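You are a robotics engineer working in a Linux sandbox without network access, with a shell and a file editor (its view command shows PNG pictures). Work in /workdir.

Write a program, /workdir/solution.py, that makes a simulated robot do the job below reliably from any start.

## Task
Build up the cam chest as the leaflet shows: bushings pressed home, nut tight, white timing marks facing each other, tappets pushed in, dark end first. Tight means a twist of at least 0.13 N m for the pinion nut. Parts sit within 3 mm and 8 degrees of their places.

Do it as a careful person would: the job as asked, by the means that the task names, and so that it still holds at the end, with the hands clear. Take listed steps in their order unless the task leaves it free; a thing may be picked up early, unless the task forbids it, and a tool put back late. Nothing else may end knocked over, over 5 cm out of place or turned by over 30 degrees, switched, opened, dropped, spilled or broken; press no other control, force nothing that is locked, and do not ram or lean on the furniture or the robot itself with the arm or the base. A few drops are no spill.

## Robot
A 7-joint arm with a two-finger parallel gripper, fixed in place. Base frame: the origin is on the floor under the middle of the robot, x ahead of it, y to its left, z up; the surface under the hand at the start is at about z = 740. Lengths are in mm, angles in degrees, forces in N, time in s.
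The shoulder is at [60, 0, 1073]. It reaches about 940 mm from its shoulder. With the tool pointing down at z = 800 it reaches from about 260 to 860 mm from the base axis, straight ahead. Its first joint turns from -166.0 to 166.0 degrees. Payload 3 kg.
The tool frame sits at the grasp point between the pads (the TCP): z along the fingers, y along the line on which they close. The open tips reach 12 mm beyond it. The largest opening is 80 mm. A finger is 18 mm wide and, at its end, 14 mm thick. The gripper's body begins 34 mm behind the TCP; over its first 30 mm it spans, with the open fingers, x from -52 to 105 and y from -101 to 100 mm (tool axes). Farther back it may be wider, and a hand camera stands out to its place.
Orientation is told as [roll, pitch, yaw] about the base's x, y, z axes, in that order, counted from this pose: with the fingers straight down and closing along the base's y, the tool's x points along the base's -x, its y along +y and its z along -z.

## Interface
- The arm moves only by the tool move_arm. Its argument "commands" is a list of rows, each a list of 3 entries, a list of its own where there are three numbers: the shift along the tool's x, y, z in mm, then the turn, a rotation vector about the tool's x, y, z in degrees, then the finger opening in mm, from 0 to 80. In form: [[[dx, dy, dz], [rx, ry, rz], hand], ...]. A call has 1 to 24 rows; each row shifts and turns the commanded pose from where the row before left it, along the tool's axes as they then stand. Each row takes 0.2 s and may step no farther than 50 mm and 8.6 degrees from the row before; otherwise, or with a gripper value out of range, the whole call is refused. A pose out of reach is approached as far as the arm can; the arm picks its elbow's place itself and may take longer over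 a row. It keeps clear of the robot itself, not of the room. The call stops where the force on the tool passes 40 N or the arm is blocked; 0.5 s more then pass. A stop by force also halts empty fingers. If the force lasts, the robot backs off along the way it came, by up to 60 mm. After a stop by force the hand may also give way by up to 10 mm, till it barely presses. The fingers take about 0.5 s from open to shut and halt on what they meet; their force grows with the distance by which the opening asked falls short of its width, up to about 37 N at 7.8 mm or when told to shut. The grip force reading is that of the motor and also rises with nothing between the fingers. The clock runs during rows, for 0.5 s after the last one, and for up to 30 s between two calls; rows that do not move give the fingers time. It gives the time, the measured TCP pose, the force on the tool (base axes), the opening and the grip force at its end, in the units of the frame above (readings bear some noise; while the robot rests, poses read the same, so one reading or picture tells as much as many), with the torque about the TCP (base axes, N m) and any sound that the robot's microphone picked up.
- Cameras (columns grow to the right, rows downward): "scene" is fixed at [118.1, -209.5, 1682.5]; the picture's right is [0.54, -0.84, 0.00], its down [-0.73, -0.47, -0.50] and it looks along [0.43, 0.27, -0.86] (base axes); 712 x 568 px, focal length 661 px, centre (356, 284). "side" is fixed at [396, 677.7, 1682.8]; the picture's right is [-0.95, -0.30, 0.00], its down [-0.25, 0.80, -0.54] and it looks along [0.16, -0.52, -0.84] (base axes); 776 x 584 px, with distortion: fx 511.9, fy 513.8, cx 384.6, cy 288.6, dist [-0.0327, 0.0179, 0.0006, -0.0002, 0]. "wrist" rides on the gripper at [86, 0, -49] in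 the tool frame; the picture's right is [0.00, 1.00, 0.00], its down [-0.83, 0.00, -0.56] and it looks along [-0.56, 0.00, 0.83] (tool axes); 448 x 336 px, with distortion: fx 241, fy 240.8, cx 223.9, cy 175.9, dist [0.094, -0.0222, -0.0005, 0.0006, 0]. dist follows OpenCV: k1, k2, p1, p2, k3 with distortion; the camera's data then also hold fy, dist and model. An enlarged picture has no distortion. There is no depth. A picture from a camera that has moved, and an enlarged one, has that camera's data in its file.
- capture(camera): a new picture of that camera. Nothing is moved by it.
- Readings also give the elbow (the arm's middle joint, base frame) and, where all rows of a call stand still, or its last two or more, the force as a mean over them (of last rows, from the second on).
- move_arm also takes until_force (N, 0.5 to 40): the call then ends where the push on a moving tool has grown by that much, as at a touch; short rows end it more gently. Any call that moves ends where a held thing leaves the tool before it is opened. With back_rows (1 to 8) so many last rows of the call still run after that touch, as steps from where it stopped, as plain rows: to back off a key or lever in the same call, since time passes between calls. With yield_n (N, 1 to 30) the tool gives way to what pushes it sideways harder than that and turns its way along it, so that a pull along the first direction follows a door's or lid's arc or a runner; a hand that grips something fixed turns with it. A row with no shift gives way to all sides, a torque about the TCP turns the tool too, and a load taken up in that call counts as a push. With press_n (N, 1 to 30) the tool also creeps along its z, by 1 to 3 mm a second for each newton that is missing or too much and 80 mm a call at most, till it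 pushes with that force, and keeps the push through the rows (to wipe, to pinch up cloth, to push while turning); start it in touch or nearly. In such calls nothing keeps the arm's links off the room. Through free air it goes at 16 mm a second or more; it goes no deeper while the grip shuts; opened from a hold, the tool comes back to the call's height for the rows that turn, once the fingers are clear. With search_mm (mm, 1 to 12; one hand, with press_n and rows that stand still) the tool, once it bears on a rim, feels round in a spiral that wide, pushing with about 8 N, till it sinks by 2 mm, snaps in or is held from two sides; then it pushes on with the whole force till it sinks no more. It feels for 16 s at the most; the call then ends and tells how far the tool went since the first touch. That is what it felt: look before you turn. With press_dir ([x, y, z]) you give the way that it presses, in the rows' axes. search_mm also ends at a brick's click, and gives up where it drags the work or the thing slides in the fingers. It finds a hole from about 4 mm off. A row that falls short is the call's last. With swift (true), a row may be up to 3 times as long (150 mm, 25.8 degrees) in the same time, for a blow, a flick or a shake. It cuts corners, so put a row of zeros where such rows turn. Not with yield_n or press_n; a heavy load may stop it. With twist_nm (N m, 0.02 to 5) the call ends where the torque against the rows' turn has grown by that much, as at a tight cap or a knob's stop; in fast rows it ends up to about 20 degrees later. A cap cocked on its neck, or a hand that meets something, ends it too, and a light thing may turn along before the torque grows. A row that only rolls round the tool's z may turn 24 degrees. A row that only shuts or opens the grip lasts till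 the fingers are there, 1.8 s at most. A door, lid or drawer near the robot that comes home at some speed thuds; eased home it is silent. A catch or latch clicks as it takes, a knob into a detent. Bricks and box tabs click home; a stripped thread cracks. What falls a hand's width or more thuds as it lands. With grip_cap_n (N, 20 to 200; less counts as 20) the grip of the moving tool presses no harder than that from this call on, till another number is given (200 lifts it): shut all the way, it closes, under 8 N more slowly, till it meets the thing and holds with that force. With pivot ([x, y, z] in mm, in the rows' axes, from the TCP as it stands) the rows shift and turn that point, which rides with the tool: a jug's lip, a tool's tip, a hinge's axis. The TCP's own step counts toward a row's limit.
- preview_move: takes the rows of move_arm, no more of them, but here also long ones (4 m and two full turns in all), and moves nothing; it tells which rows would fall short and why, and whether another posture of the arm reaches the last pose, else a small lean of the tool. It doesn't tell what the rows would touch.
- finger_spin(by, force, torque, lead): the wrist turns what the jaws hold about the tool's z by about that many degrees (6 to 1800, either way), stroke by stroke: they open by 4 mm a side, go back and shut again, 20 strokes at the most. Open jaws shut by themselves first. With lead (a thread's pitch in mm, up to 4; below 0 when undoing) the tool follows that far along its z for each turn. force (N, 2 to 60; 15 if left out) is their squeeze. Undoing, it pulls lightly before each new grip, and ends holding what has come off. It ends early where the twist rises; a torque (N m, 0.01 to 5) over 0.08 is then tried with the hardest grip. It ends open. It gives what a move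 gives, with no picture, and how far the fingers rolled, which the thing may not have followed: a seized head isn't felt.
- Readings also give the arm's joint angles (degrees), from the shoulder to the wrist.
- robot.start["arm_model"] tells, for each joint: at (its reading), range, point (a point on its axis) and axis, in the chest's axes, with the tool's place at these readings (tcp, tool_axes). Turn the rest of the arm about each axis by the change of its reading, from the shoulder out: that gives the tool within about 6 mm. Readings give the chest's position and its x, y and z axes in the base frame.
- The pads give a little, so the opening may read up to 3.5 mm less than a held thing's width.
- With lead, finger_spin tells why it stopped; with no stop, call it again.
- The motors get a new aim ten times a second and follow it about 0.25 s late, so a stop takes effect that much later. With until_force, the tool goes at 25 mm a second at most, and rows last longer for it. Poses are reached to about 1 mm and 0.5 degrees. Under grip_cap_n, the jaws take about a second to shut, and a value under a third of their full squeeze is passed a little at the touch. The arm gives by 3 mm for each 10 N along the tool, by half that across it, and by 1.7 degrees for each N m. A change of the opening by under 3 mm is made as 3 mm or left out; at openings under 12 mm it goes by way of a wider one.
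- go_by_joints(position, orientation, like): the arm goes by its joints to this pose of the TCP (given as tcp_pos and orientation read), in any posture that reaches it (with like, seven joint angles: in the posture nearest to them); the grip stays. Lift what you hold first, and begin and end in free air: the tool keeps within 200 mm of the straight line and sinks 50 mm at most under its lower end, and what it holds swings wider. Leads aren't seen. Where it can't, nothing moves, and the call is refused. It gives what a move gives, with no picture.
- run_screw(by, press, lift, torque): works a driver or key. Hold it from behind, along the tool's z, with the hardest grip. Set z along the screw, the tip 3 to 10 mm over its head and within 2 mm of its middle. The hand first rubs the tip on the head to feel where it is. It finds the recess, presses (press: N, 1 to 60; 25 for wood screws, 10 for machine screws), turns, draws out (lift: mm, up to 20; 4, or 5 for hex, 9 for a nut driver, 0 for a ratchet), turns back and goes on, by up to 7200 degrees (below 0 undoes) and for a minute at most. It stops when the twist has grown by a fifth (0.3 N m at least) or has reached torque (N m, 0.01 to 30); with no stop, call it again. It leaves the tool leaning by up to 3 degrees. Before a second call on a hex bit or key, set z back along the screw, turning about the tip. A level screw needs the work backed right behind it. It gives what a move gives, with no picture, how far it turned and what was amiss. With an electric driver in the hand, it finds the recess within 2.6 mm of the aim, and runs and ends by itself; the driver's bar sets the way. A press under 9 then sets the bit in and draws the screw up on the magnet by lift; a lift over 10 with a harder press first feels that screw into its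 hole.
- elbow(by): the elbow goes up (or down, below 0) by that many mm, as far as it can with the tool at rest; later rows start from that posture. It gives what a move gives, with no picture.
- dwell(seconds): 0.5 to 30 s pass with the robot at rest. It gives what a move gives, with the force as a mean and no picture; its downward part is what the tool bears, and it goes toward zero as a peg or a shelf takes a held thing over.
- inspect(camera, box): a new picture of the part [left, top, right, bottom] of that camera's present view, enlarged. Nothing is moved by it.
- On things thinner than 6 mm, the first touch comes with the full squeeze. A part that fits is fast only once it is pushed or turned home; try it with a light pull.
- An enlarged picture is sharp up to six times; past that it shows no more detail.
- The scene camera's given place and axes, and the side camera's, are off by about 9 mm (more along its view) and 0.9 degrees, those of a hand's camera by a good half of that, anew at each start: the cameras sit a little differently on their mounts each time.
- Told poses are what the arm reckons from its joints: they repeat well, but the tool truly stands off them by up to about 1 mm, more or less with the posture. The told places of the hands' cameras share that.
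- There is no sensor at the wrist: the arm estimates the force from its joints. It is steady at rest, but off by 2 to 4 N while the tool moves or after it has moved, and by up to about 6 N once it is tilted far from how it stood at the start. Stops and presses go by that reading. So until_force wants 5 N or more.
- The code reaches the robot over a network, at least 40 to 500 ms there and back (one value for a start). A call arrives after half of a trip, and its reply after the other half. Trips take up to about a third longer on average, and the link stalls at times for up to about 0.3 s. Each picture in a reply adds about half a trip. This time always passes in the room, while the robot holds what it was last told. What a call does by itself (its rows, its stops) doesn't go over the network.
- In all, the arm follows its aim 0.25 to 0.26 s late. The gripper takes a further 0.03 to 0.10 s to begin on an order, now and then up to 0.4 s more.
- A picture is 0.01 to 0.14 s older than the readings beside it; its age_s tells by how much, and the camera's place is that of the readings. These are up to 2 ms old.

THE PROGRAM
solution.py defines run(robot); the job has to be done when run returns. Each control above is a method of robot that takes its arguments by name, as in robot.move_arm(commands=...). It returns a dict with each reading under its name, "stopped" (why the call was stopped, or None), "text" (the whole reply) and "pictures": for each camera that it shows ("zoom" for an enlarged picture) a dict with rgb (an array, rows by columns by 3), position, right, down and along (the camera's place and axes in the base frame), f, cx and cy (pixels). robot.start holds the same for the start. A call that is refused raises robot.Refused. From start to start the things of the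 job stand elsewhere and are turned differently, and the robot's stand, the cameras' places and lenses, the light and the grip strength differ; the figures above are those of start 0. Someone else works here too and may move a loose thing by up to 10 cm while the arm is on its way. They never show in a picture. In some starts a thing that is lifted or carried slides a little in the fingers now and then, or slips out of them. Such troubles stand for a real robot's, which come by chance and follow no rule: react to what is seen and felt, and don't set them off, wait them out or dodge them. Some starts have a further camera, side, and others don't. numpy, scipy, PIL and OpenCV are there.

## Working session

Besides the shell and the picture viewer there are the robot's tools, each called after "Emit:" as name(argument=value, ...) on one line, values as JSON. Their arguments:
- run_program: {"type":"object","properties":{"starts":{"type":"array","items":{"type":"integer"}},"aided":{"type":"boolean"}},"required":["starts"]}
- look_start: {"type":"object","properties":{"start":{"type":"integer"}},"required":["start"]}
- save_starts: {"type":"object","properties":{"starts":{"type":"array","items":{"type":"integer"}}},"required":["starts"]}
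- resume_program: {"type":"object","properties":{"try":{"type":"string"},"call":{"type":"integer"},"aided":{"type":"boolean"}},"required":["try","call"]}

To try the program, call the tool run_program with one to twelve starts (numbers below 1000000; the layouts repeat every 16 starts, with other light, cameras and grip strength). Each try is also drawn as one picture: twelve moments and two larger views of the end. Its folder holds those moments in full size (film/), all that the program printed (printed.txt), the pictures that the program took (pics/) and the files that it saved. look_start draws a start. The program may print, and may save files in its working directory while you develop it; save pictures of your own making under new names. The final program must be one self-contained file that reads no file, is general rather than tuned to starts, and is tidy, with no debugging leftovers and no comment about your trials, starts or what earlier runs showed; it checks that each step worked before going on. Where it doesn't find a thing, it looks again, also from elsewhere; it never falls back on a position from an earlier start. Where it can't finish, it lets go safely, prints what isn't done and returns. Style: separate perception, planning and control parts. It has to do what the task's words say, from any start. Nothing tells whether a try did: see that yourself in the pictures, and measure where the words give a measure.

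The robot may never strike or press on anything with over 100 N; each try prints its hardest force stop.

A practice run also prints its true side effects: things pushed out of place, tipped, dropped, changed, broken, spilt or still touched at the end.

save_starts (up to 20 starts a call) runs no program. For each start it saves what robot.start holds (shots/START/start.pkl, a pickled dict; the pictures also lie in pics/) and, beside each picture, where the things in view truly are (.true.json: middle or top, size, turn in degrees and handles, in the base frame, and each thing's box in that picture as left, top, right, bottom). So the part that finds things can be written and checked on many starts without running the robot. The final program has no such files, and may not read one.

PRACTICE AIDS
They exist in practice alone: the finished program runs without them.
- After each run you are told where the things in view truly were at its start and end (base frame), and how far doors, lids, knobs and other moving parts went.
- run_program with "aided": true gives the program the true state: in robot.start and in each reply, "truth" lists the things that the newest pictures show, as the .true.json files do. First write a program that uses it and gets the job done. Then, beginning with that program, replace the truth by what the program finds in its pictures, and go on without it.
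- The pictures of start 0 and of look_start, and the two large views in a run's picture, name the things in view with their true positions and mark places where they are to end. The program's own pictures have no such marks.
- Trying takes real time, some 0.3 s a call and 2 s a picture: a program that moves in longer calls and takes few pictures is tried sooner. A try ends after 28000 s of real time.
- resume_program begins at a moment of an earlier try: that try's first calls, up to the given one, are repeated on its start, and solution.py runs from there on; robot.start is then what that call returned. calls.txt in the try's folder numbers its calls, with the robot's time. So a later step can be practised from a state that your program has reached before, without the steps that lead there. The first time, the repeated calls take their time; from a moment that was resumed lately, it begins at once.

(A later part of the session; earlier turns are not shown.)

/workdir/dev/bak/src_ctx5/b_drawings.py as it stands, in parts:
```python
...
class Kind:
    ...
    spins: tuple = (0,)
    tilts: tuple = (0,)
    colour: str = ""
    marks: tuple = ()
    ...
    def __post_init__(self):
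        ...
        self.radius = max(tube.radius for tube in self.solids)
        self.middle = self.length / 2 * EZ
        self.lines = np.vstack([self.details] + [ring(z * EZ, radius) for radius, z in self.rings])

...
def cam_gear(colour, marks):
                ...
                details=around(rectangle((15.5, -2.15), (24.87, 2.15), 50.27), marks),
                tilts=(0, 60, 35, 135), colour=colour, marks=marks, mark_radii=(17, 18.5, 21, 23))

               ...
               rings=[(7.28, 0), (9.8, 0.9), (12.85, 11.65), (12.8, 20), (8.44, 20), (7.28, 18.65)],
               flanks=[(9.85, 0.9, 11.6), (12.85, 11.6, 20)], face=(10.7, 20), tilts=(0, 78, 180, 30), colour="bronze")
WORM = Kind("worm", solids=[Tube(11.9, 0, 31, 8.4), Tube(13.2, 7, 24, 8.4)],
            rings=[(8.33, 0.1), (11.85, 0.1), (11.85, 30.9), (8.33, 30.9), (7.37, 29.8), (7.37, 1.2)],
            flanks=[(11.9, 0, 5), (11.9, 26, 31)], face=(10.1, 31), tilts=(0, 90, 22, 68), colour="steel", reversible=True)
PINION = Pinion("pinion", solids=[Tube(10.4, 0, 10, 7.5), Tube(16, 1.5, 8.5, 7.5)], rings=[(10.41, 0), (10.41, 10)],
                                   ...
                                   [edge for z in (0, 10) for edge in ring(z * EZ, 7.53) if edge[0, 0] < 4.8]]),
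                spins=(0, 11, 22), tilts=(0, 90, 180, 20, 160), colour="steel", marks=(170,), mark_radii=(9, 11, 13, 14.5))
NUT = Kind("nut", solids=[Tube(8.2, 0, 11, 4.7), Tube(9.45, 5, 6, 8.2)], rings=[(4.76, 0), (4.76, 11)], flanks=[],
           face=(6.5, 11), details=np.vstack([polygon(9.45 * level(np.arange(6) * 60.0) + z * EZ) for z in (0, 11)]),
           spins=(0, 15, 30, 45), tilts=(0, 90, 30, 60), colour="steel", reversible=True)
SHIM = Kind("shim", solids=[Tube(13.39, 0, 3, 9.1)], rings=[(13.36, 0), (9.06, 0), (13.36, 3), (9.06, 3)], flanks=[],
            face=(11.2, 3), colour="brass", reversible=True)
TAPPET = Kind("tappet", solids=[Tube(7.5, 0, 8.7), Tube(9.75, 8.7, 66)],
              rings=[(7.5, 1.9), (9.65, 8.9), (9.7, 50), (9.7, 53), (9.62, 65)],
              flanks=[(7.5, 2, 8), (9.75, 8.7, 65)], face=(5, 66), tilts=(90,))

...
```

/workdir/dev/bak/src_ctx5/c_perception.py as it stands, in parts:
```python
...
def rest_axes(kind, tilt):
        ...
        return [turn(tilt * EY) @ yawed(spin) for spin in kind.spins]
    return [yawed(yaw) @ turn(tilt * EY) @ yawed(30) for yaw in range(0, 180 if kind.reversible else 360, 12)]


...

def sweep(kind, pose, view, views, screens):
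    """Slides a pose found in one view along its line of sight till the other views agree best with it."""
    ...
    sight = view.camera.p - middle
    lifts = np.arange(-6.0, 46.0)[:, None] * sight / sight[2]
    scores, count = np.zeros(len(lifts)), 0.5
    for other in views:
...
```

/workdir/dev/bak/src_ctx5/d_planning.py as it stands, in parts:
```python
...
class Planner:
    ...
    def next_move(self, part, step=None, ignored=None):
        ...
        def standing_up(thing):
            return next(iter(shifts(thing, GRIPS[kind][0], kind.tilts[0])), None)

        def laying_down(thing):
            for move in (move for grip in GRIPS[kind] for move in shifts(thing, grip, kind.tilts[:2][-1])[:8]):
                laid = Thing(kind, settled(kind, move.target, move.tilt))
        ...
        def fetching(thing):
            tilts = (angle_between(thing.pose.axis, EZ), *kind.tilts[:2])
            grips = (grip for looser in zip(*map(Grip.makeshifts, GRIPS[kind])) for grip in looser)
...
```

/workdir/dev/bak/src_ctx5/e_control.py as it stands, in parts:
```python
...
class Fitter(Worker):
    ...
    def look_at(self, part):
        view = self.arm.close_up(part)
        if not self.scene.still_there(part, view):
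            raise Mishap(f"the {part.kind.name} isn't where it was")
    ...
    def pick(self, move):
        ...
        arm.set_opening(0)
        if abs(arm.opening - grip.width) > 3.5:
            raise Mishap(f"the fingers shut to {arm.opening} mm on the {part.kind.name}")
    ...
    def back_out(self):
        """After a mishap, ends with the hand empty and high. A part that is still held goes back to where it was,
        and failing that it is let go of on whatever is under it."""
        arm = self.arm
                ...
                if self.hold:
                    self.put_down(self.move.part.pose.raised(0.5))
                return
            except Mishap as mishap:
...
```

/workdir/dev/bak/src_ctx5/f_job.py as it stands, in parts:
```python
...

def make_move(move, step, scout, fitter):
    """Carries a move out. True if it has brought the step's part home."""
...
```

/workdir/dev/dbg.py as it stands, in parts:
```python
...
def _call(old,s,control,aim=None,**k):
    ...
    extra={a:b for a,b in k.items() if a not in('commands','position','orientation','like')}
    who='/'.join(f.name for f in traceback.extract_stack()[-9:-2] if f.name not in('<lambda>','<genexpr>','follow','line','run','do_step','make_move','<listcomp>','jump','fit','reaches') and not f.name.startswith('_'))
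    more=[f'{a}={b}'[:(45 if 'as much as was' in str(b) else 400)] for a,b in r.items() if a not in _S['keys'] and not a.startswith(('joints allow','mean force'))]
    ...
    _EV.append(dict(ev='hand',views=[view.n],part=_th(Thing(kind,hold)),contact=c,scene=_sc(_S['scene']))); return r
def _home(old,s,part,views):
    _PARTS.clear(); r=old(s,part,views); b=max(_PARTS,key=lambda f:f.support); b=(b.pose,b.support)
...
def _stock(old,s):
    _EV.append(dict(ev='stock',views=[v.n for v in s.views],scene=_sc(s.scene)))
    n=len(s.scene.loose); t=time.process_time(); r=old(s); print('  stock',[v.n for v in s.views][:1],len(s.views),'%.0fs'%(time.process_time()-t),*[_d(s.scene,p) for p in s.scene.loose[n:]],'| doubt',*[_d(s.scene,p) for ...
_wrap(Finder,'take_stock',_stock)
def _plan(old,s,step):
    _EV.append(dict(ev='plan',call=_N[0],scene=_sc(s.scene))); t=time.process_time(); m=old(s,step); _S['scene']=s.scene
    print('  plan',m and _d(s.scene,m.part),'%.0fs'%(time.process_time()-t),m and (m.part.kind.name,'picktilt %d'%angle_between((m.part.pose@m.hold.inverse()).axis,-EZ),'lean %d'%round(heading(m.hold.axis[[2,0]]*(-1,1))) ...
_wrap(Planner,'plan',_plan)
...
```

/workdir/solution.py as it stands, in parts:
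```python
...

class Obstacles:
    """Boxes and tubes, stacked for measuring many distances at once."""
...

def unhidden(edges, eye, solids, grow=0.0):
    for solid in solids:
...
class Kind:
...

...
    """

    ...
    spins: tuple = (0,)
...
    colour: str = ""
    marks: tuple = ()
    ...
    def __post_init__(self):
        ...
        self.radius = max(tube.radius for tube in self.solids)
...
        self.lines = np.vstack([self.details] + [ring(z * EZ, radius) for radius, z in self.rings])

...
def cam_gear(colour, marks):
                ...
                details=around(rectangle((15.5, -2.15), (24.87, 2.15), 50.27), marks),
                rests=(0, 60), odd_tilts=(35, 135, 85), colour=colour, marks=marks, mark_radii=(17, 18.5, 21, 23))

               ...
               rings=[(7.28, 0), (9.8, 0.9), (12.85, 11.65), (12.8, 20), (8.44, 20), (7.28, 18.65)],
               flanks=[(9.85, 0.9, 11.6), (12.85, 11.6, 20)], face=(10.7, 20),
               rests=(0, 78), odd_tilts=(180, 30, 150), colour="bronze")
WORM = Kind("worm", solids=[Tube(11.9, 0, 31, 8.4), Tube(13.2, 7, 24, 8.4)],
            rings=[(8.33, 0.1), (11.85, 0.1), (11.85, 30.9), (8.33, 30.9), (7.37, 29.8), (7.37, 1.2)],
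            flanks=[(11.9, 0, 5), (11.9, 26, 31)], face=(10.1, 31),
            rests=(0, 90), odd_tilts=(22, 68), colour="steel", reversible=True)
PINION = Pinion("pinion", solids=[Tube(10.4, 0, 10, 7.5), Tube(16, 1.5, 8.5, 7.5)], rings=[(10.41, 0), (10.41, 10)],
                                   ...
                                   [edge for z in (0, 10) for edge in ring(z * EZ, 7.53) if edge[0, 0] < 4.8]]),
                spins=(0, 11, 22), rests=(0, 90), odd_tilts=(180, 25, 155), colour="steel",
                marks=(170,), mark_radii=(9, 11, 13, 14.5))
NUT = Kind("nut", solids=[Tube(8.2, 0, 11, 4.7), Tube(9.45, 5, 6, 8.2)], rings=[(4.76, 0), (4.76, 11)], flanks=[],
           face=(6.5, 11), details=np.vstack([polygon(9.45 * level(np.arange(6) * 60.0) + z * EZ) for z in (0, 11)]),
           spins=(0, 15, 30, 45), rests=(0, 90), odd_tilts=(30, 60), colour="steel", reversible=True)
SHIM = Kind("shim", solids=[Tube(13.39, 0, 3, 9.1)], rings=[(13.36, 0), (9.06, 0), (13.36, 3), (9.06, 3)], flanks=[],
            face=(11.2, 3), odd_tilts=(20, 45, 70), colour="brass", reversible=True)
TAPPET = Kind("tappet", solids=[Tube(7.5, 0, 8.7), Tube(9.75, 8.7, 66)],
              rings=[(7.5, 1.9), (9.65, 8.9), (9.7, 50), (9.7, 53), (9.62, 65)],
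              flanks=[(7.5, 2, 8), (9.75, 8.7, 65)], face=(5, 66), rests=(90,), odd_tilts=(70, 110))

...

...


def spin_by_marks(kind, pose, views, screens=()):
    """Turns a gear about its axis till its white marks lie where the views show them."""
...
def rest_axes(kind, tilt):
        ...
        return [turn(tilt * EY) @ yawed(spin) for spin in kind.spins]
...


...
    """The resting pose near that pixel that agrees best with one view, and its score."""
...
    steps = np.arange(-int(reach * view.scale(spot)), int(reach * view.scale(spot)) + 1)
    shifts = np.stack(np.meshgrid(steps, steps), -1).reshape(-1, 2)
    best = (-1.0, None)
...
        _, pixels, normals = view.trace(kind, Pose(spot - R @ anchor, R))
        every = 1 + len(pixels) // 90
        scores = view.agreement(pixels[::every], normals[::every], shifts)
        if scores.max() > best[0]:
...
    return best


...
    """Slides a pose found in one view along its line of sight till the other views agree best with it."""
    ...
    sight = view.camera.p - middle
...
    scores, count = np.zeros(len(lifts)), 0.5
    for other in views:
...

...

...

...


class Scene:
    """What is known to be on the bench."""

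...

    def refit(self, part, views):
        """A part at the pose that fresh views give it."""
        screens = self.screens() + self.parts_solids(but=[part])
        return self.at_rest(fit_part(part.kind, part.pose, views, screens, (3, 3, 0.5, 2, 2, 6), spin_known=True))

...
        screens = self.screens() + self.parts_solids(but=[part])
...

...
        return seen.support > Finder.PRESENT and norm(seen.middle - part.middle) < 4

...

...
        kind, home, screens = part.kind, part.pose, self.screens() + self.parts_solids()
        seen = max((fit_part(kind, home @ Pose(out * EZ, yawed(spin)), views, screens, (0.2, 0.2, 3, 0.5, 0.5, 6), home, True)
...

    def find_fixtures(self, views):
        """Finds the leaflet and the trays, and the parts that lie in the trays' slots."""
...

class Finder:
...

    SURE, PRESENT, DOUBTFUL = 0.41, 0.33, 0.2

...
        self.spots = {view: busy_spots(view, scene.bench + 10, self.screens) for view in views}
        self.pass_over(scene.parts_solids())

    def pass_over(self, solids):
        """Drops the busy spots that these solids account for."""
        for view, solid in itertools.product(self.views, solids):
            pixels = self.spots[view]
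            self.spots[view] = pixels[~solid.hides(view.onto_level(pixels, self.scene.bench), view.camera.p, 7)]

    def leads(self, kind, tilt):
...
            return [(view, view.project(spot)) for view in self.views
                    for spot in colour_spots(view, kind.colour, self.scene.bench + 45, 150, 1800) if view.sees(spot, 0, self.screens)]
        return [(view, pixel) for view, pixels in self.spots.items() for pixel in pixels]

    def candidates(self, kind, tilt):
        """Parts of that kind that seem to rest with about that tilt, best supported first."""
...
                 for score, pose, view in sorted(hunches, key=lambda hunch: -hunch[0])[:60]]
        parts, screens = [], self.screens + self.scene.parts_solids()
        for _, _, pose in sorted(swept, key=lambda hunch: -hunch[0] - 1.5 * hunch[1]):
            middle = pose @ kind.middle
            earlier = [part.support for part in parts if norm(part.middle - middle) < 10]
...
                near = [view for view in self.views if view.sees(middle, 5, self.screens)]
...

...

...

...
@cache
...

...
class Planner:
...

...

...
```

```bash
cd /workdir/dev; cp -r ../src bak/src_ctx5; python3 - <<'E'
from ed import *
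import re
# ---- drawings
s=open(D).read(); i=s.index('class Obstacles:'); j=s.index('@cache\ndef finger_points'); ob=s[i:j]; open(D,'w').write(s[:i]+s[j:])
sub(B,"def unhidden(edges,",ob+"def unhidden(edges,")
sub(B,'''    A part that is fitted and timed has the chest's x and y axes.
''','''    A part that is fitted and timed has the chest's x and y axes. Rests: the tilts with which it can be put down, the best
    first. Odd tilts: further ones with which it may be found.
''')
sub(B,"    tilts: tuple = (0,)\n","    rests: tuple = (0,)\n    odd_tilts: tuple = ()\n")
sub(B,"        self.middle = self.length / 2 * EZ\n","        self.middle, self.tilts = self.length / 2 * EZ, self.rests + self.odd_tilts\n")
sub(B,"tilts=(0, 60, 35, 135), colour","rests=(0, 60), odd_tilts=(35, 135, 85), colour")
sub(B,"face=(10.7, 20), tilts=(0, 78, 180, 30), colour=\"bronze\")","face=(10.7, 20),\n               rests=(0, 78), odd_tilts=(180, 30, 150), colour=\"bronze\")")
sub(B,"face=(10.1, 31), tilts=(0, 90, 22, 68), colour","face=(10.1, 31),\n            rests=(0, 90), odd_tilts=(22, 68), colour")
sub(B,"tilts=(0, 90, 180, 20, 160), colour=\"steel\", marks","rests=(0, 90), odd_tilts=(180, 25, 155), colour=\"steel\",\n                marks")
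sub(B,"tilts=(0, 90, 30, 60)","rests=(0, 90), odd_tilts=(30, 60)")
sub(B,"face=(11.2, 3), colour","face=(11.2, 3), odd_tilts=(20, 45, 70), colour")
sub(B,"face=(5, 66), tilts=(90,))","face=(5, 66), rests=(90,), odd_tilts=(70, 110))")
# ---- perception
sub(C,'''    return [yawed(yaw) @ turn(tilt * EY) @ yawed(30) for yaw in range(0, 180 if kind.reversible else 360, 12)]
''','''    yaws = range(0, 180 if kind.reversible and tilt == 90 else 360, 12 if 30 < tilt < 150 else 24)
    return [yawed(yaw) @ turn(tilt * EY) @ yawed(30) for yaw in yaws]
''')
s=open(C).read(); i=s.index('def hunch_at'); j=s.index('def sweep(')
s=s[:i]+'''def hunch_at(kind, tilt, view, pixel, ground, reach=12):
    """The resting pose near that pixel that agrees best with one view, and its score."""
    axes, anchor = rest_axes(kind, tilt), kind.face[1] * EZ if kind.colour in PAINTS else kind.middle
    rise = ((axes[0] @ anchor)[2] - kind.lowest(axes[0])) * EZ
    spot = ground.hit(view.camera.p - rise, view.rays(pixel)) + rise
    steps = np.arange(-int(reach * view.scale(spot)), int(reach * view.scale(spot)) + 1)
    shifts = np.stack(np.meshgrid(steps, steps), -1).reshape(-1, 2)
    best = (-1.0, None)
    for R in axes:
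        _, pixels, normals = view.trace(kind, Pose(spot - R @ anchor, R))
        every = 1 + len(pixels) // 90
        scores = view.agreement(pixels[::every], normals[::every], shifts)
        if scores.max() > best[0]:
            best = (scores.max(), Pose(view.onto_level(pixel + shifts[scores.argmax()], spot[2]) - R @ anchor, R))
    return best


'''+s[j:]
open(C,'w').write(s)
sub(C,"def sweep(kind, pose, view, views, screens):","def sweep(kind, pose, view, views, screens, bench):")
sub(C,"    lifts = np.arange(-6.0, 46.0)[:, None] * sight / sight[2]\n","    lifts = np.arange(max(-24, round(bench - pose.p[2] - kind.lowest(pose.R)) - 6), 46)[:, None] * sight / sight[2]\n")
sub(C,'''def spin_by_marks(''','''def spots_round(view, place, radius):
    """Evenly spread pixels within about that many mm of a place."""
    steps = np.arange(-radius, radius + 1, 20)
    pixels = view.project(place) + view.scale(place) * np.array(list(itertools.product(steps, steps)))
    return pixels[view.shows(pixels)]


def spin_by_marks(''')
sub(C,'''class Scene:
''','''class Ground:
    """What a lost part may have come down on: the bench, the chest and the parts that are in it."""

    def __init__(self, scene):
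        self.levels = scene.bench + np.arange(104, -1, -2)
        self.obstacles = Obstacles([solid for thing in (scene.chest, *scene.fitted) for solid in thing.solids])

    def hit(self, start, way=-EZ):
        points = start + np.outer((self.levels - start[2]) / min(way[2], -1e-3), way)
        return points[np.r_[(self.obstacles.distances(points[:-1]) == 0).any(0), True].argmax()]


class Scene:
''')
s=open(C).read(); i=s.index('    def refit(self'); j=s.index('    def find_fixtures(')
s=s[:i]+'''    def refit(self, part, views):
        """A part at the pose that fresh views give it."""
        screens = self.screens() + self.parts_solids(but=[part])
        return self.at_rest(fit_part(part.kind, part.pose, views, screens, (3, 3, 0.5, 2, 2, 6), spin_known=True))

    def showing(self, part, views):
        """The views that have a part's place in plain sight."""
        screens = self.screens() + self.parts_solids(but=[part])
        return [view for view in views if view.sees(part.middle, 30, screens)]

    def still_there(self, part, views):
        seen = self.refit(part, views)
        return seen.support > Finder.PRESENT and norm(seen.middle - part.middle) < 4

    def recount(self, views):
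        """Forgets the loose parts whose places are seen empty in several views."""
        self.loose = [part for part in self.loose if len(near := self.showing(part, views)) < 2 or self.still_there(part, near)]

    def lined_up(self, part, way, views):
        """A part as the views show it in that place or up to some way out of it, or None."""
        kind, home, screens = part.kind, part.pose, self.screens() + self.parts_solids()
        seen = max((fit_part(kind, home @ Pose(out * EZ, yawed(spin)), views, screens, (0.2, 0.2, 3, 0.5, 0.5, 6), home, True)
                    for out in np.arange(0, way, 4) for spin in kind.spins), key=lambda fit: fit.support)
        return seen if seen.support > Finder.PRESENT else None

'''+s[j:]
i=s.index('class Finder:')
s=s[:i]+'''class Finder:
    """Looks in a set of views for the parts that a scene is missing: at the busy spots, and everywhere round a place."""

    SURE, PRESENT, DOUBTFUL = 0.41, 0.33, 0.2

    def __init__(self, scene, views, place=None, radius=0):
        self.scene, self.views, self.screens, self.ground = scene, views, scene.screens(), Ground(scene)
        self.hints = [(view, pixel) for view in views if place is not None for pixel in spots_round(view, place, radius)]
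        self.spots = {view: busy_spots(view, scene.bench + 10, self.screens) for view in views}
        self.pass_over(scene.parts_solids())

    def pass_over(self, solids):
        """Drops the busy spots that these solids account for."""
        for view, solid in itertools.product(self.views, solids):
            pixels = self.spots[view]
            self.spots[view] = pixels[~solid.hides(view.onto_level(pixels, self.scene.bench), view.camera.p, 7)]

    def leads(self, kind, tilt):
        if kind.colour in PAINTS and tilt < 80:
            return [(view, view.project(spot)) for view in self.views
                    for spot in colour_spots(view, kind.colour, self.scene.bench + 45, 150, 1800) if view.sees(spot, 0, self.screens)]
        return [(view, pixel) for view, pixels in self.spots.items() for pixel in pixels]

    def candidates(self, kind, tilt):
        """Parts of that kind that seem to rest with about that tilt, best supported first."""
        hunches = [(*hunch_at(kind, tilt, view, pixel, self.ground), view) for view, pixel in self.leads(kind, tilt) + self.hints]
        swept = [(score, *sweep(kind, pose, view, self.views, self.screens, self.scene.bench))
                 for score, pose, view in sorted(hunches, key=lambda hunch: -hunch[0])[:60]]
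        parts, screens = [], self.screens + self.scene.parts_solids()
        for _, _, pose in sorted(swept, key=lambda hunch: -hunch[0] - 1.5 * hunch[1]):
            middle = pose @ kind.middle
            earlier = [part.support for part in parts if norm(part.middle - middle) < 10]
            if len(parts) < 12 and len(earlier) < 3 and max(earlier, default=0) < 0.48 and not self.is_known(Thing(kind, pose)):
                near = [view for view in self.views if view.sees(middle, 5, self.screens)]
                parts.append(fit_part(kind, pose, near, screens))
                parts[-1].support *= 1 if has_its_colour(kind, parts[-1].pose, near) else 0.5
        return sorted(parts, key=lambda part: -part.support)

    def is_known(self, part):
        return any(known.kind is part.kind and norm(known.middle - part.middle) < 6 for known in self.scene.loose + self.scene.fitted)

    def is_new(self, part):
        """Whether a part takes up room that nothing else does."""
        scene = self.scene
        solids = [*scene.chest.solids, *scene.parts_solids(), *(fixture.solids[0] for fixture in scene.fixtures)]
        return not self.is_known(part) and all(solid.distance(part.middle) > min(2, part.kind.length - 4) for solid in solids)

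    def take_stock(self):
        """Adds the missing parts that the views show beyond doubt to the scene, and gives the doubtful ones."""
        doubtful = []
        for rank, kind in itertools.product(range(5), NEEDED):
            if rank < len(kind.tilts) and self.scene.missing(kind):
                for part in self.candidates(kind, kind.tilts[rank]):
                    if part.support > self.SURE and self.scene.missing(kind) and self.is_new(part):
                        self.scene.loose.append(self.scene.at_rest(part))
                        self.pass_over(part.solids)
                    elif part.support > self.DOUBTFUL:
                        doubtful.append(part)
        return sorted(filter(self.is_new, doubtful), key=lambda part: -part.support)
'''
open(C,'w').write(s)
# ---- planning
sub(D,"GRIPS[kind][0], kind.tilts[0])","GRIPS[kind][0], kind.rests[0])")
sub(D,"kind.tilts[:2][-1])[:8]","kind.rests[-1])[:8]")
sub(D,"*kind.tilts[:2])","*kind.rests)")
sub(D,'''    def fitting(self, part, step, obstacles):''','''    def resting_place(self, move):
        """Where a part that can't be fitted after all is put: on a free spot, or else back where it was."""
        obstacles = Obstacles(self.scene.solids())
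        spots = self.free_spots(obstacles)
        return next((shift.target for tilt in move.part.kind.tilts for _, shift in self.put_downs(move, tilt, spots, obstacles)),
                    move.part.pose.raised(0.5))

    def upright(self, place, opening, tool):
        """A clear pose at a place with the fingers straight down, turned as much like that pose of the tool as can be."""
        obstacles = Obstacles(self.scene.solids())
        poses = [Pose(place, yawed(yaw) @ swing(tool.axis, -EZ) @ tool.R) for yaw in sorted(range(-180, 180, 20), key=abs)]
        return next((pose for pose in poses if self.cost(pose, opening, obstacles) < np.inf), poses[0])

    def fitting(self, part, step, obstacles):''')
sub(D,'''    def stations_round(self, place, distance):''','''    def nooks(self):
        """Places in the chest and on the trays where a lost part is easily overlooked."""
        return ([self.scene.chest.pose @ vec(20, y, 60) for y in (0, -90, 90)],
                [tray.pose @ vec(0, y, 25) for tray in self.scene.fixtures if tray.kind in TRAYS for y in (-50, 50)])

    def stations_round(self, place, distance):''')
sub(D,'''        return goal.shifted((self.stroke - self.short + 3) * goal.axis)
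''','''        return goal.shifted((self.stroke - self.short + 3) * goal.axis)

    def is_home(self, part):
        """Whether a part that is lined up with its place is all the way in, and turned rightly if it has marks."""
        return (part is not None and -4 < self.home.local(part.pose.p)[2] < 2.5
                and (not self.kind.marks or norm(turn_of(self.home.R.T @ part.pose.R)) < 7))
''')
# ---- control
sub(E,'''        self.arm.line(self.planner.hover(self.arm.aim))
''','''        self.arm.line(self.planner.hover(self.arm.aim))

    def approach(self, goal, step):
        """Goes to a pose just over the work: straight if it is near, else by way of free air."""
        aim = self.arm.aim
        if norm(goal.p - aim.p) > 70 or angle_between(goal.R[:, 1], aim.R[:, 1]) > 15:
            self.rise()
            self.travel(self.planner.hover(goal))
            self.arm.line(goal.raised(24))
        self.arm.line(goal, step)
''')
s=open(E).read(); i=s.index('    def take_stock(self'); j=s.index('class Fitter')
s=s[:i]+'''    def take_stock(self, views, place=None, radius=0):
        """Looks for the missing parts in the views, and from close by where these leave a doubt."""
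        scene = self.scene
        doubts = (part.middle for part in Finder(scene, views, place, radius).take_stock()
                  if scene.missing(part.kind) and all(norm(part.middle - visited) > 30 for visited in self.visited))
        for doubt in itertools.islice(doubts, 1 + sum(map(scene.missing, NEEDED))):
            self.visited += (doubt,)
            Finder(scene, self.look_round(doubt), doubt).take_stock()

    def ever_wider(self, place):
        """Sets of views to search, each with a place and the radius round it that is gone through thoroughly."""
        in_chest, on_trays = self.planner.nooks()
        close = self.look_round(place)
        self.scene.recount(close)
        yield close, place, 0
        yield close, place, 80
        wide = self.look_round(place, wide=True)
        yield wide, place, 0
        yield from ((self.look_round(nook), nook, 80) for nook in in_chest)
        yield self.sweep_bench(), None, 0
        yield wide, place, 160
        yield from ((self.look_round(nook), nook, 60) for nook in sorted(on_trays, key=lambda nook: norm(nook - place)))

    def search(self, kind, place):
        """Looks for a missing part, beginning at the place where it was last."""
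        missing, self.visited = self.scene.missing(kind), ()
        for look in self.ever_wider(place):
            self.take_stock(*look)
            if self.scene.missing(kind) < missing:
                return

    def part_in(self, step):
        """The part that is in a step's place or nearly, if any, as seen from here or else from three other sides."""
        part, way = Thing(step.kind, step.home), step.short + 14
        seen = self.scene.lined_up(part, way, [self.arm.close_up(part)])
        return seen if step.is_home(seen) else self.scene.lined_up(part, way, self.look_round(step.home @ (step.kind.length * EZ)))


'''+s[j:]
open(E,'w').write(s)
sub(E,'''keeps the scene up to date."""
''','''keeps the scene up to date."""

    visited = ()
''')
sub(E,'''        if not self.scene.still_there(part, view):''','''        if self.scene.showing(part, [view]) and not self.scene.still_there(part, [view]):''')
sub(E,"abs(arm.opening - grip.width) > 3.5:","abs(arm.opening - grip.width) > 3.5 + abs(grip.skew) / 6:")
sub(E,'''A part that is still held goes back to where it was,
        and failing that it is let go of on whatever is under it."""''','''A part that is still held is put aside,
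        and failing that it is lowered onto whatever is under it."""''')
sub(E,'''                    self.put_down(self.move.part.pose.raised(0.5))
''','''                    tool = self.move.part.pose @ self.move.grip.clamped(self.hold).inverse()
                    self.put_down(self.planner.resting_place(replace(self.move, tool=tool)))
''')
s=open(E).read(); i=s.index('    def press_bushing(')
s=s[:i]+'''    def press_bushing(self, step):
        """Presses on the flange with the tips of the fingers."""
        arm = self.arm
        top = self.planner.upright(step.home @ ((BUSHING.length + FINGER_TIP) * EZ), 12, arm.aim)
        arm.set_opening(12)
        for force in (30, 36):
            self.approach(top.raised(12), 4)
            arm.feel(top.raised(-17), 1.25, force)
            if arm.pose.p[2] < top.p[2] + 1.5 and "snap" in arm.reading.get("heard", ""):
                return
        if arm.pose.p[2] > top.p[2] + 1.5:
            raise Mishap("the bushing doesn't go home")

    def tighten_nut(self, step):
        """Spins the nut down its thread, with the fingers following it, till it is tight."""
        arm, opening = self.arm, GRIPS[NUT][0].opening
        seated = self.planner.upright(step.home @ ((FINGER_TIP + 6) * EZ), opening, arm.aim)
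        if self.hold:
            self.place, self.hold = step.home.p, None
            arm.spin(720, NUT_TORQUE, NUT_LEAD)
        else:
            arm.set_opening(opening)
            self.approach(seated.raised(24), 8)
        stops = 0
        for _ in range(8):
            arm.feel(Pose(seated.p, swing(arm.aim.axis, -EZ) @ arm.aim.R))
            stops = stops + 1 if arm.spin(900, NUT_TORQUE, 0.1) else 0
            if stops == 2:
                return
        raise Mishap("the nut doesn't get tight")

    def push_tappet(self, step):
        """Pushes on the tappet's end with the side of the shut fingers till it meets its cam."""
        arm, out = self.arm, step.home.axis
        end = hand_down(step.home @ ((TAPPET.length + 9) * EZ) + 6 * EZ, heading(-out))
        start = end.shifted((step.short + 16) * out)
        self.approach(start.raised(24), 15)
        arm.set_opening(0)
        if arm.feel(start, 4) < 3:
            for _ in range(2):
                arm.feel(end.shifted(-6 * out), 2, 8)
            arm.line(arm.aim.shifted(14 * out))

    FINISHES = {BUSHING: press_bushing, NUT: tighten_nut, TAPPET: push_tappet}

    def finish(self, step):
        """Drives home a part that doesn't drop into its place."""
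        if step.kind in self.FINISHES:
            self.FINISHES[step.kind](self, step)
        self.rise()

    def carry_out(self, step, move):
        self.pick(move)
        if move.final:
            self.slide_in(step)
            if step.kind is not NUT:
                self.release()
            self.finish(step)
        else:
            self.put_down(move.target)

    def manages(self, action, step, *arguments):
        """Whether an action went through. If it didn't, the hand backs out."""
        try:
            action(step, *arguments)
            return True
        except Mishap as mishap:
            print(f"{step.name}: {mishap}")
            self.back_out()
            return False
'''
open(E,'w').write(s)
s=open(F).read(); i=s.index('def make_move'); j=s.index('def run(')
s=s[:i]+'''def see_home(step, finished, scout, fitter):
    """Whether a step's part is home. One that is only part of the way in is driven on, or else counted as loose again."""
    seen = scout.part_in(step)
    finished = finished or step.kind not in fitter.FINISHES
    for _ in range(3):
        if seen and step.kind in fitter.FINISHES and not (finished and step.is_home(seen)):
            finished = fitter.manages(fitter.finish, step)
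            seen = scout.part_in(step)
    if finished and step.is_home(seen):
        return True
    if seen and step.kind in (NUT, TAPPET):
        raise Mishap(f"the {step.name} is stuck")
    if seen:
        scout.scene.loose.append(seen)
    return False


def do_step(step, scout, fitter):
    scene = scout.scene
    for _ in range(MOVES_PER_STEP):
        if not scene.loose_ones(step.kind):
            scout.search(step.kind, step.home.p + 40 * EZ)
        move = scout.planner.plan(step)
        if move is None:
            raise Mishap(f"no {step.kind.name} can be {'reached' if scene.loose_ones(step.kind) else 'found'}")
        missing = scene.missing(move.part.kind)
        scene.forget(move.part)
        finished = fitter.manages(fitter.carry_out, step, move)
        if move.final and norm((fitter.place - step.home.p)[:2]) < 90 and see_home(step, finished, scout, fitter):
            scene.fitted.append(Thing(step.kind, step.home))
            return
        if scene.missing(move.part.kind) > missing:
            scout.search(move.part.kind, fitter.place)
    raise Mishap(f"the {step.name} has been tried too often")


'''+s[j:]
open(F,'w').write(s)
E
cd ..; ./build.sh; python3 -m pyflakes solution.py 2>&1 | head; grep -n "press_bushing" runs/013_start2/out.txt | head -8 | cut -c1-220;  grep -n "push_tappet" runs/013_start2/out.txt | head -8 | cut -c1-220
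```

```text
python3.13: No module named pyflakes
44:    #115 116s press_bushing/set_opening  [601.4 148.9 817.4] e [-0.2  0.1 -0.1] F [-0.9, 0.8, -0.4] op 12.0 0.0  
45:    #116 117s press_bushing  [601.4 149.1 806.5] e [ 0.   0.2 -0.2] F [-0.3, 1.2, 1.6] op 12.0 0.1  
46:    #117 122s press_bushing/feel [30] [601.8 149.3 800.7] e [ 0.4  0.4 17. ] F [-1.3, 0.6, 2.6] op 12.0 0.5 heard=snap stopped in row 20=the force on the tool chang  
70:    #138 154s press_bushing/set_opening  [580.2  97.4 817.4] e [-0.3 -0.1  0.3] F [-0.7, 0.1, -1.1] op 11.5 0.0  
71:    #139 155s press_bushing  [580.   97.6 806.3] e [-0.   0.2 -0.4] F [-0.1, 1.1, 1.5] op 11.5 0.1  
72:    #140 160s press_bushing/feel [30] [579.9  97.8 800.7] e [-0.1  0.4 17. ] F [-1.8, 1.3, 4.1] op 11.5 0.1 heard=snap stopped in row 18=the force on the tool chang  
96:    #161 189s press_bushing/set_opening  [579.9  41.6 817.3] e [ 0.1 -0.1 -0.2] F [0.7, 0.7, -0.8] op 12.0 0.0  
97:    #162 190s press_bushing  [580.2  41.7 806.8] e [ 0.2 -0.   0.1] F [0.5, 0.8, 1.3] op 12.0 0.1  
605:    #628 1081s push_tappet  [489.8 194.3 825.9] e [-0.3 -0.7 -0.5] F [-0.1, 0.4, -0.1] op 26.0 0.0  
606:    #629 1082s push_tappet/set_opening  [489.9 194.5 825.9] e [-0.1 -0.4 -0.4] F [-0.2, 0.5, -0.2] op 0.0 32.3  
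607:    #630 1084s push_tappet/feel [7] [490.4 194.5 801.9] e [ 0.3 -0.5 -0.5] F [-0.3, 0.8, 0.0] op 0.0 32.5  
608:    #631 1089s push_tappet/feel [8] [522.7 181.6 802.3] e [-0.6  0.4 -0.1] F [-4.2, 3.8, 0.3] op 0.0 33.1  
609:    #632 1090s push_tappet/feel [8] [522.9 181.9 802.2] e [-3.2  1.8 -0.2] F [-10.2, 5.3, 1.6] op 0.0 32.2  
610:    #633 1091s push_tappet/feel [8] [522.9 181.8 802.2] e [-3.2  1.7 -0.2] F [-12.1, 6.5, 2.5] op 0.0 32.6  
611:    #634 1092s push_tappet  [522.2 181.6 802.2] e [ 2.4 -1.2 -0.2] F [-1.0, 2.2, -0.4] op 0.0 32.2  
642:    #664 1140s push_tappet  [468.3 143.6 826.2] e [-0.4 -0.  -0.2] F [0.4, -0.3, -1.0] op 26.7 0.1  
```

```bash
cd /workdir/dev
cat > lint.py <<'E'
import ast,builtins,re,sys
src=open('/workdir/solution.py').read().split('# ---- dev')[0]; t=ast.parse(src)
stored={n.id for n in ast.walk(t) if isinstance(n,ast.Name) and not isinstance(n.ctx,ast.Load)}|{n.name for n in ast.walk(t) if isinstance(n,(ast.FunctionDef,ast.ClassDef,ast.ExceptHandler))}|{n.arg for n in ast.walk(t) if isinstance(n,ast.arg)}|{(a.asname or a.name) for n in ast.walk(t) if isinstance(n,(ast.Import,ast.ImportFrom)) for a in n.names}
loaded={n.id for n in ast.walk(t) if isinstance(n,ast.Name) and isinstance(n.ctx,ast.Load)}
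attrs={n.attr for n in ast.walk(t) if isinstance(n,ast.Attribute) and isinstance(n.ctx,ast.Load)}
sattrs={n.attr for n in ast.walk(t) if isinstance(n,ast.Attribute) and not isinstance(n.ctx,ast.Load)}
print('undefined',loaded-stored-set(dir(builtins))); print('unused',(stored|sattrs)-loaded-attrs-{'_','__init__','__post_init__','__matmul__'})
import numpy as np,cv2,itertools
print('unknown attrs',attrs-stored-sattrs-set(dir(np))-set(dir(cv2))-set(dir(np.ndarray))-set(dir(itertools))-set(dir(list))-set(dir(dict))-set(dir(str)))
print('long',[i+1 for i,l in enumerate(src.split('\n')) if len(l)>135], 'lines',src.count('\n'))
E
python3 lint.py
python3 - <<'E'
from ed import *
G='/workdir/dev/dbg.py'
s=open(G).read(); i=s.index('def _home('); j=s.index('def _d(')
s=s[:i]+'''def _home(old,s,part,way,views):
    _PARTS.clear(); r=old(s,part,way,views); b=max(_PARTS,key=lambda f:f.support); b=(b.pose,b.support)
    print('  HOME',bool(Step('',part.kind,part.pose,0).is_home(r)),part.kind.name,[v.n for v in views],part.pose.local(b[0].p),turn_of(part.pose.R.T@b[0].R).round(1),'%.2f'%b[1])
    if views: _ov('home',views[-1],[Thing(part.kind,*b)])
    _EV.append(dict(ev='home',views=[v.n for v in views],part=_th(part),scene=_sc(s))); return r
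_wrap(Scene,'lined_up',_home)
def _finit(old,s,scene,views,place=None,radius=0): old(s,scene,views,place,radius); s.args=(place,radius)
_wrap(Finder,'__init__',_finit)
'''+s[j:]
s=s.replace("dict(ev='stock',views","dict(ev='stock',args=s.args,views").replace("[:1],len(s.views),","[:1],len(s.views),'r%d'%s.args[1],")
s=s.replace("'make_move',","'carry_out','manages','finish','see_home',")
s=s.replace("'bite %.1f'%(12-(m.hold@m.grip.point)[2]),","'bite %.1f'%(12-(m.hold@m.grip.point)[2])+' END'*m.grip.endwise+(' h%d skew%d'%(m.grip.height,m.grip.skew))*(m.grip is not GRIPS[m.part.kind][0]),")
open(G,'w').write(s)
E
cat > drop.py <<'E'


# ---- dev drop harness ----
import os
_RNG=np.random.default_rng(int(os.getcwd().split('start')[-1].split('_')[0])); _DROP={'mode':None}; _FAILED=set()
_P={'bushing':.4,'worm':.7,'pinion':.9,'nut':.8,'gear':.45,'shim':.55,'tappet':.5}
_rise0,_carry0,_do0=Worker.rise,Fitter.carry,do_step
def _let(f,way):
    a=f.arm; w=min(80,a.opening+7)
    a.call('move_arm',commands=[[(way@a.aim.R).tolist(),[0,0,0],w]]*2); a.asked_opening=w; a.set_opening(0)
    print('DROP',f.move.part.kind.name,f.scene.chest.pose.local(f.held.middle).round()); _DROP['mode']=None
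    raise Mishap('dropped')
def _rise(s):
    if getattr(s,'hold',None) and _DROP['mode']=='rise':
        s.arm.line(s.arm.aim.towards(s.planner.hover(s.arm.aim),_RNG.random()**2)); _let(s,5*EZ)
    _rise0(s)
def _carry(s,goal):
    if _DROP['mode']=='transit':
        r=s.planner.route(s.arm.joints,s.planner.hover(goal),round(s.arm.opening),[s.hold@x.skin(10) for x in s.move.part.kind.solids])
        if r:
            u=_RNG.random(); q=s.arm.joints+(r[0][1]-s.arm.joints)*(3*u*u-2*u**3); way=unit((r[0][0].p-s.arm.pose.p)*(1,1,0))*100*u*(1-u)
            s.arm.jump(s.planner.kinematics.forward(q)[0],q); _let(s,way)
    _carry0(s,goal)
Worker.rise,Fitter.carry=_rise,_carry
def do_step(step,scout,fitter):
    chain=step.name.split()[0] if ' ' in step.name else 'shaft'
    if chain in _FAILED: return print('SKIP',step.name)
    _DROP['mode']=_RNG.choice(['rise','transit'],p=[.35,.65]) if _RNG.random()<_P[step.kind.name.split()[-1]] else None
    try: _do0(step,scout,fitter)
    except Mishap as m:
        print('GAVE UP',step.name,m); _FAILED.add(chain); NEEDED[step.kind]-=scout.scene.missing(step.kind)
E
./two.sh "t16.py 3 9 0" "t16.py 10 15 2" 260
```

```text
undefined set()
unused {None, 'BORE_RADIUS', 'run'}
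unknown attrs {'inspect', 'Refused', 'from_euler', 'from_matrix', 'as_rotvec', 'as_matrix', 'eigvals', 'as_euler', 'gaussian_filter1d', 'maximum_filter'}
long [1354] lines 2006
3 t 30 33 fix [0.76, 0.58, 0.75, 0.74, 0.6, 0.56] slots 8 0.54 missing [] weakest nut(100,-379,8 t26 0.48)
9 t 28 33 fix [0.73, 0.59, 0.75, 0.81, 0.59, 0.56] slots 8 0.58 missing [] weakest yell(-103,194,24 t58 0.59)
0 t 28 34 fix [0.68, 0.53, 0.7, 0.63, 0.61, 0.5] slots 8 0.49 missing [] weakest blue(-124,215,24 t59 0.46)
10 t 28 26 fix [0.77, 0.54, 0.72, 0.67, 0.53, 0.55] slots 8 0.48 missing [] weakest yell(113,169,24 t59 0.47)
15 t 28 40 fix [0.71, 0.52, 0.68, 0.7, 0.52, 0.51] slots 8 0.47 missing [] weakest worm(134,-407,13 t89 0.46)
2 t 24 20 fix [0.8, 0.55, 0.78, 0.77, 0.67, 0.56] slots 8 0.46 missing [] weakest nut(126,-379,8 t27 0.46)
```

```bash
cd /workdir; python3 - <<'E'
import sys; sys.path.insert(0,'dev')
from ed import *
sub(B,"BORE_RADIUS, GUIDE_HEIGHT, GUIDE_INNER, GUIDE_OUTER = 10.2, 56.9, 36.0, 60.0","GUIDE_HEIGHT, GUIDE_INNER, GUIDE_OUTER = 56.9, 36.0, 60.0")
E
./build.sh dev/dbg.py
```

```text
(no output)
```

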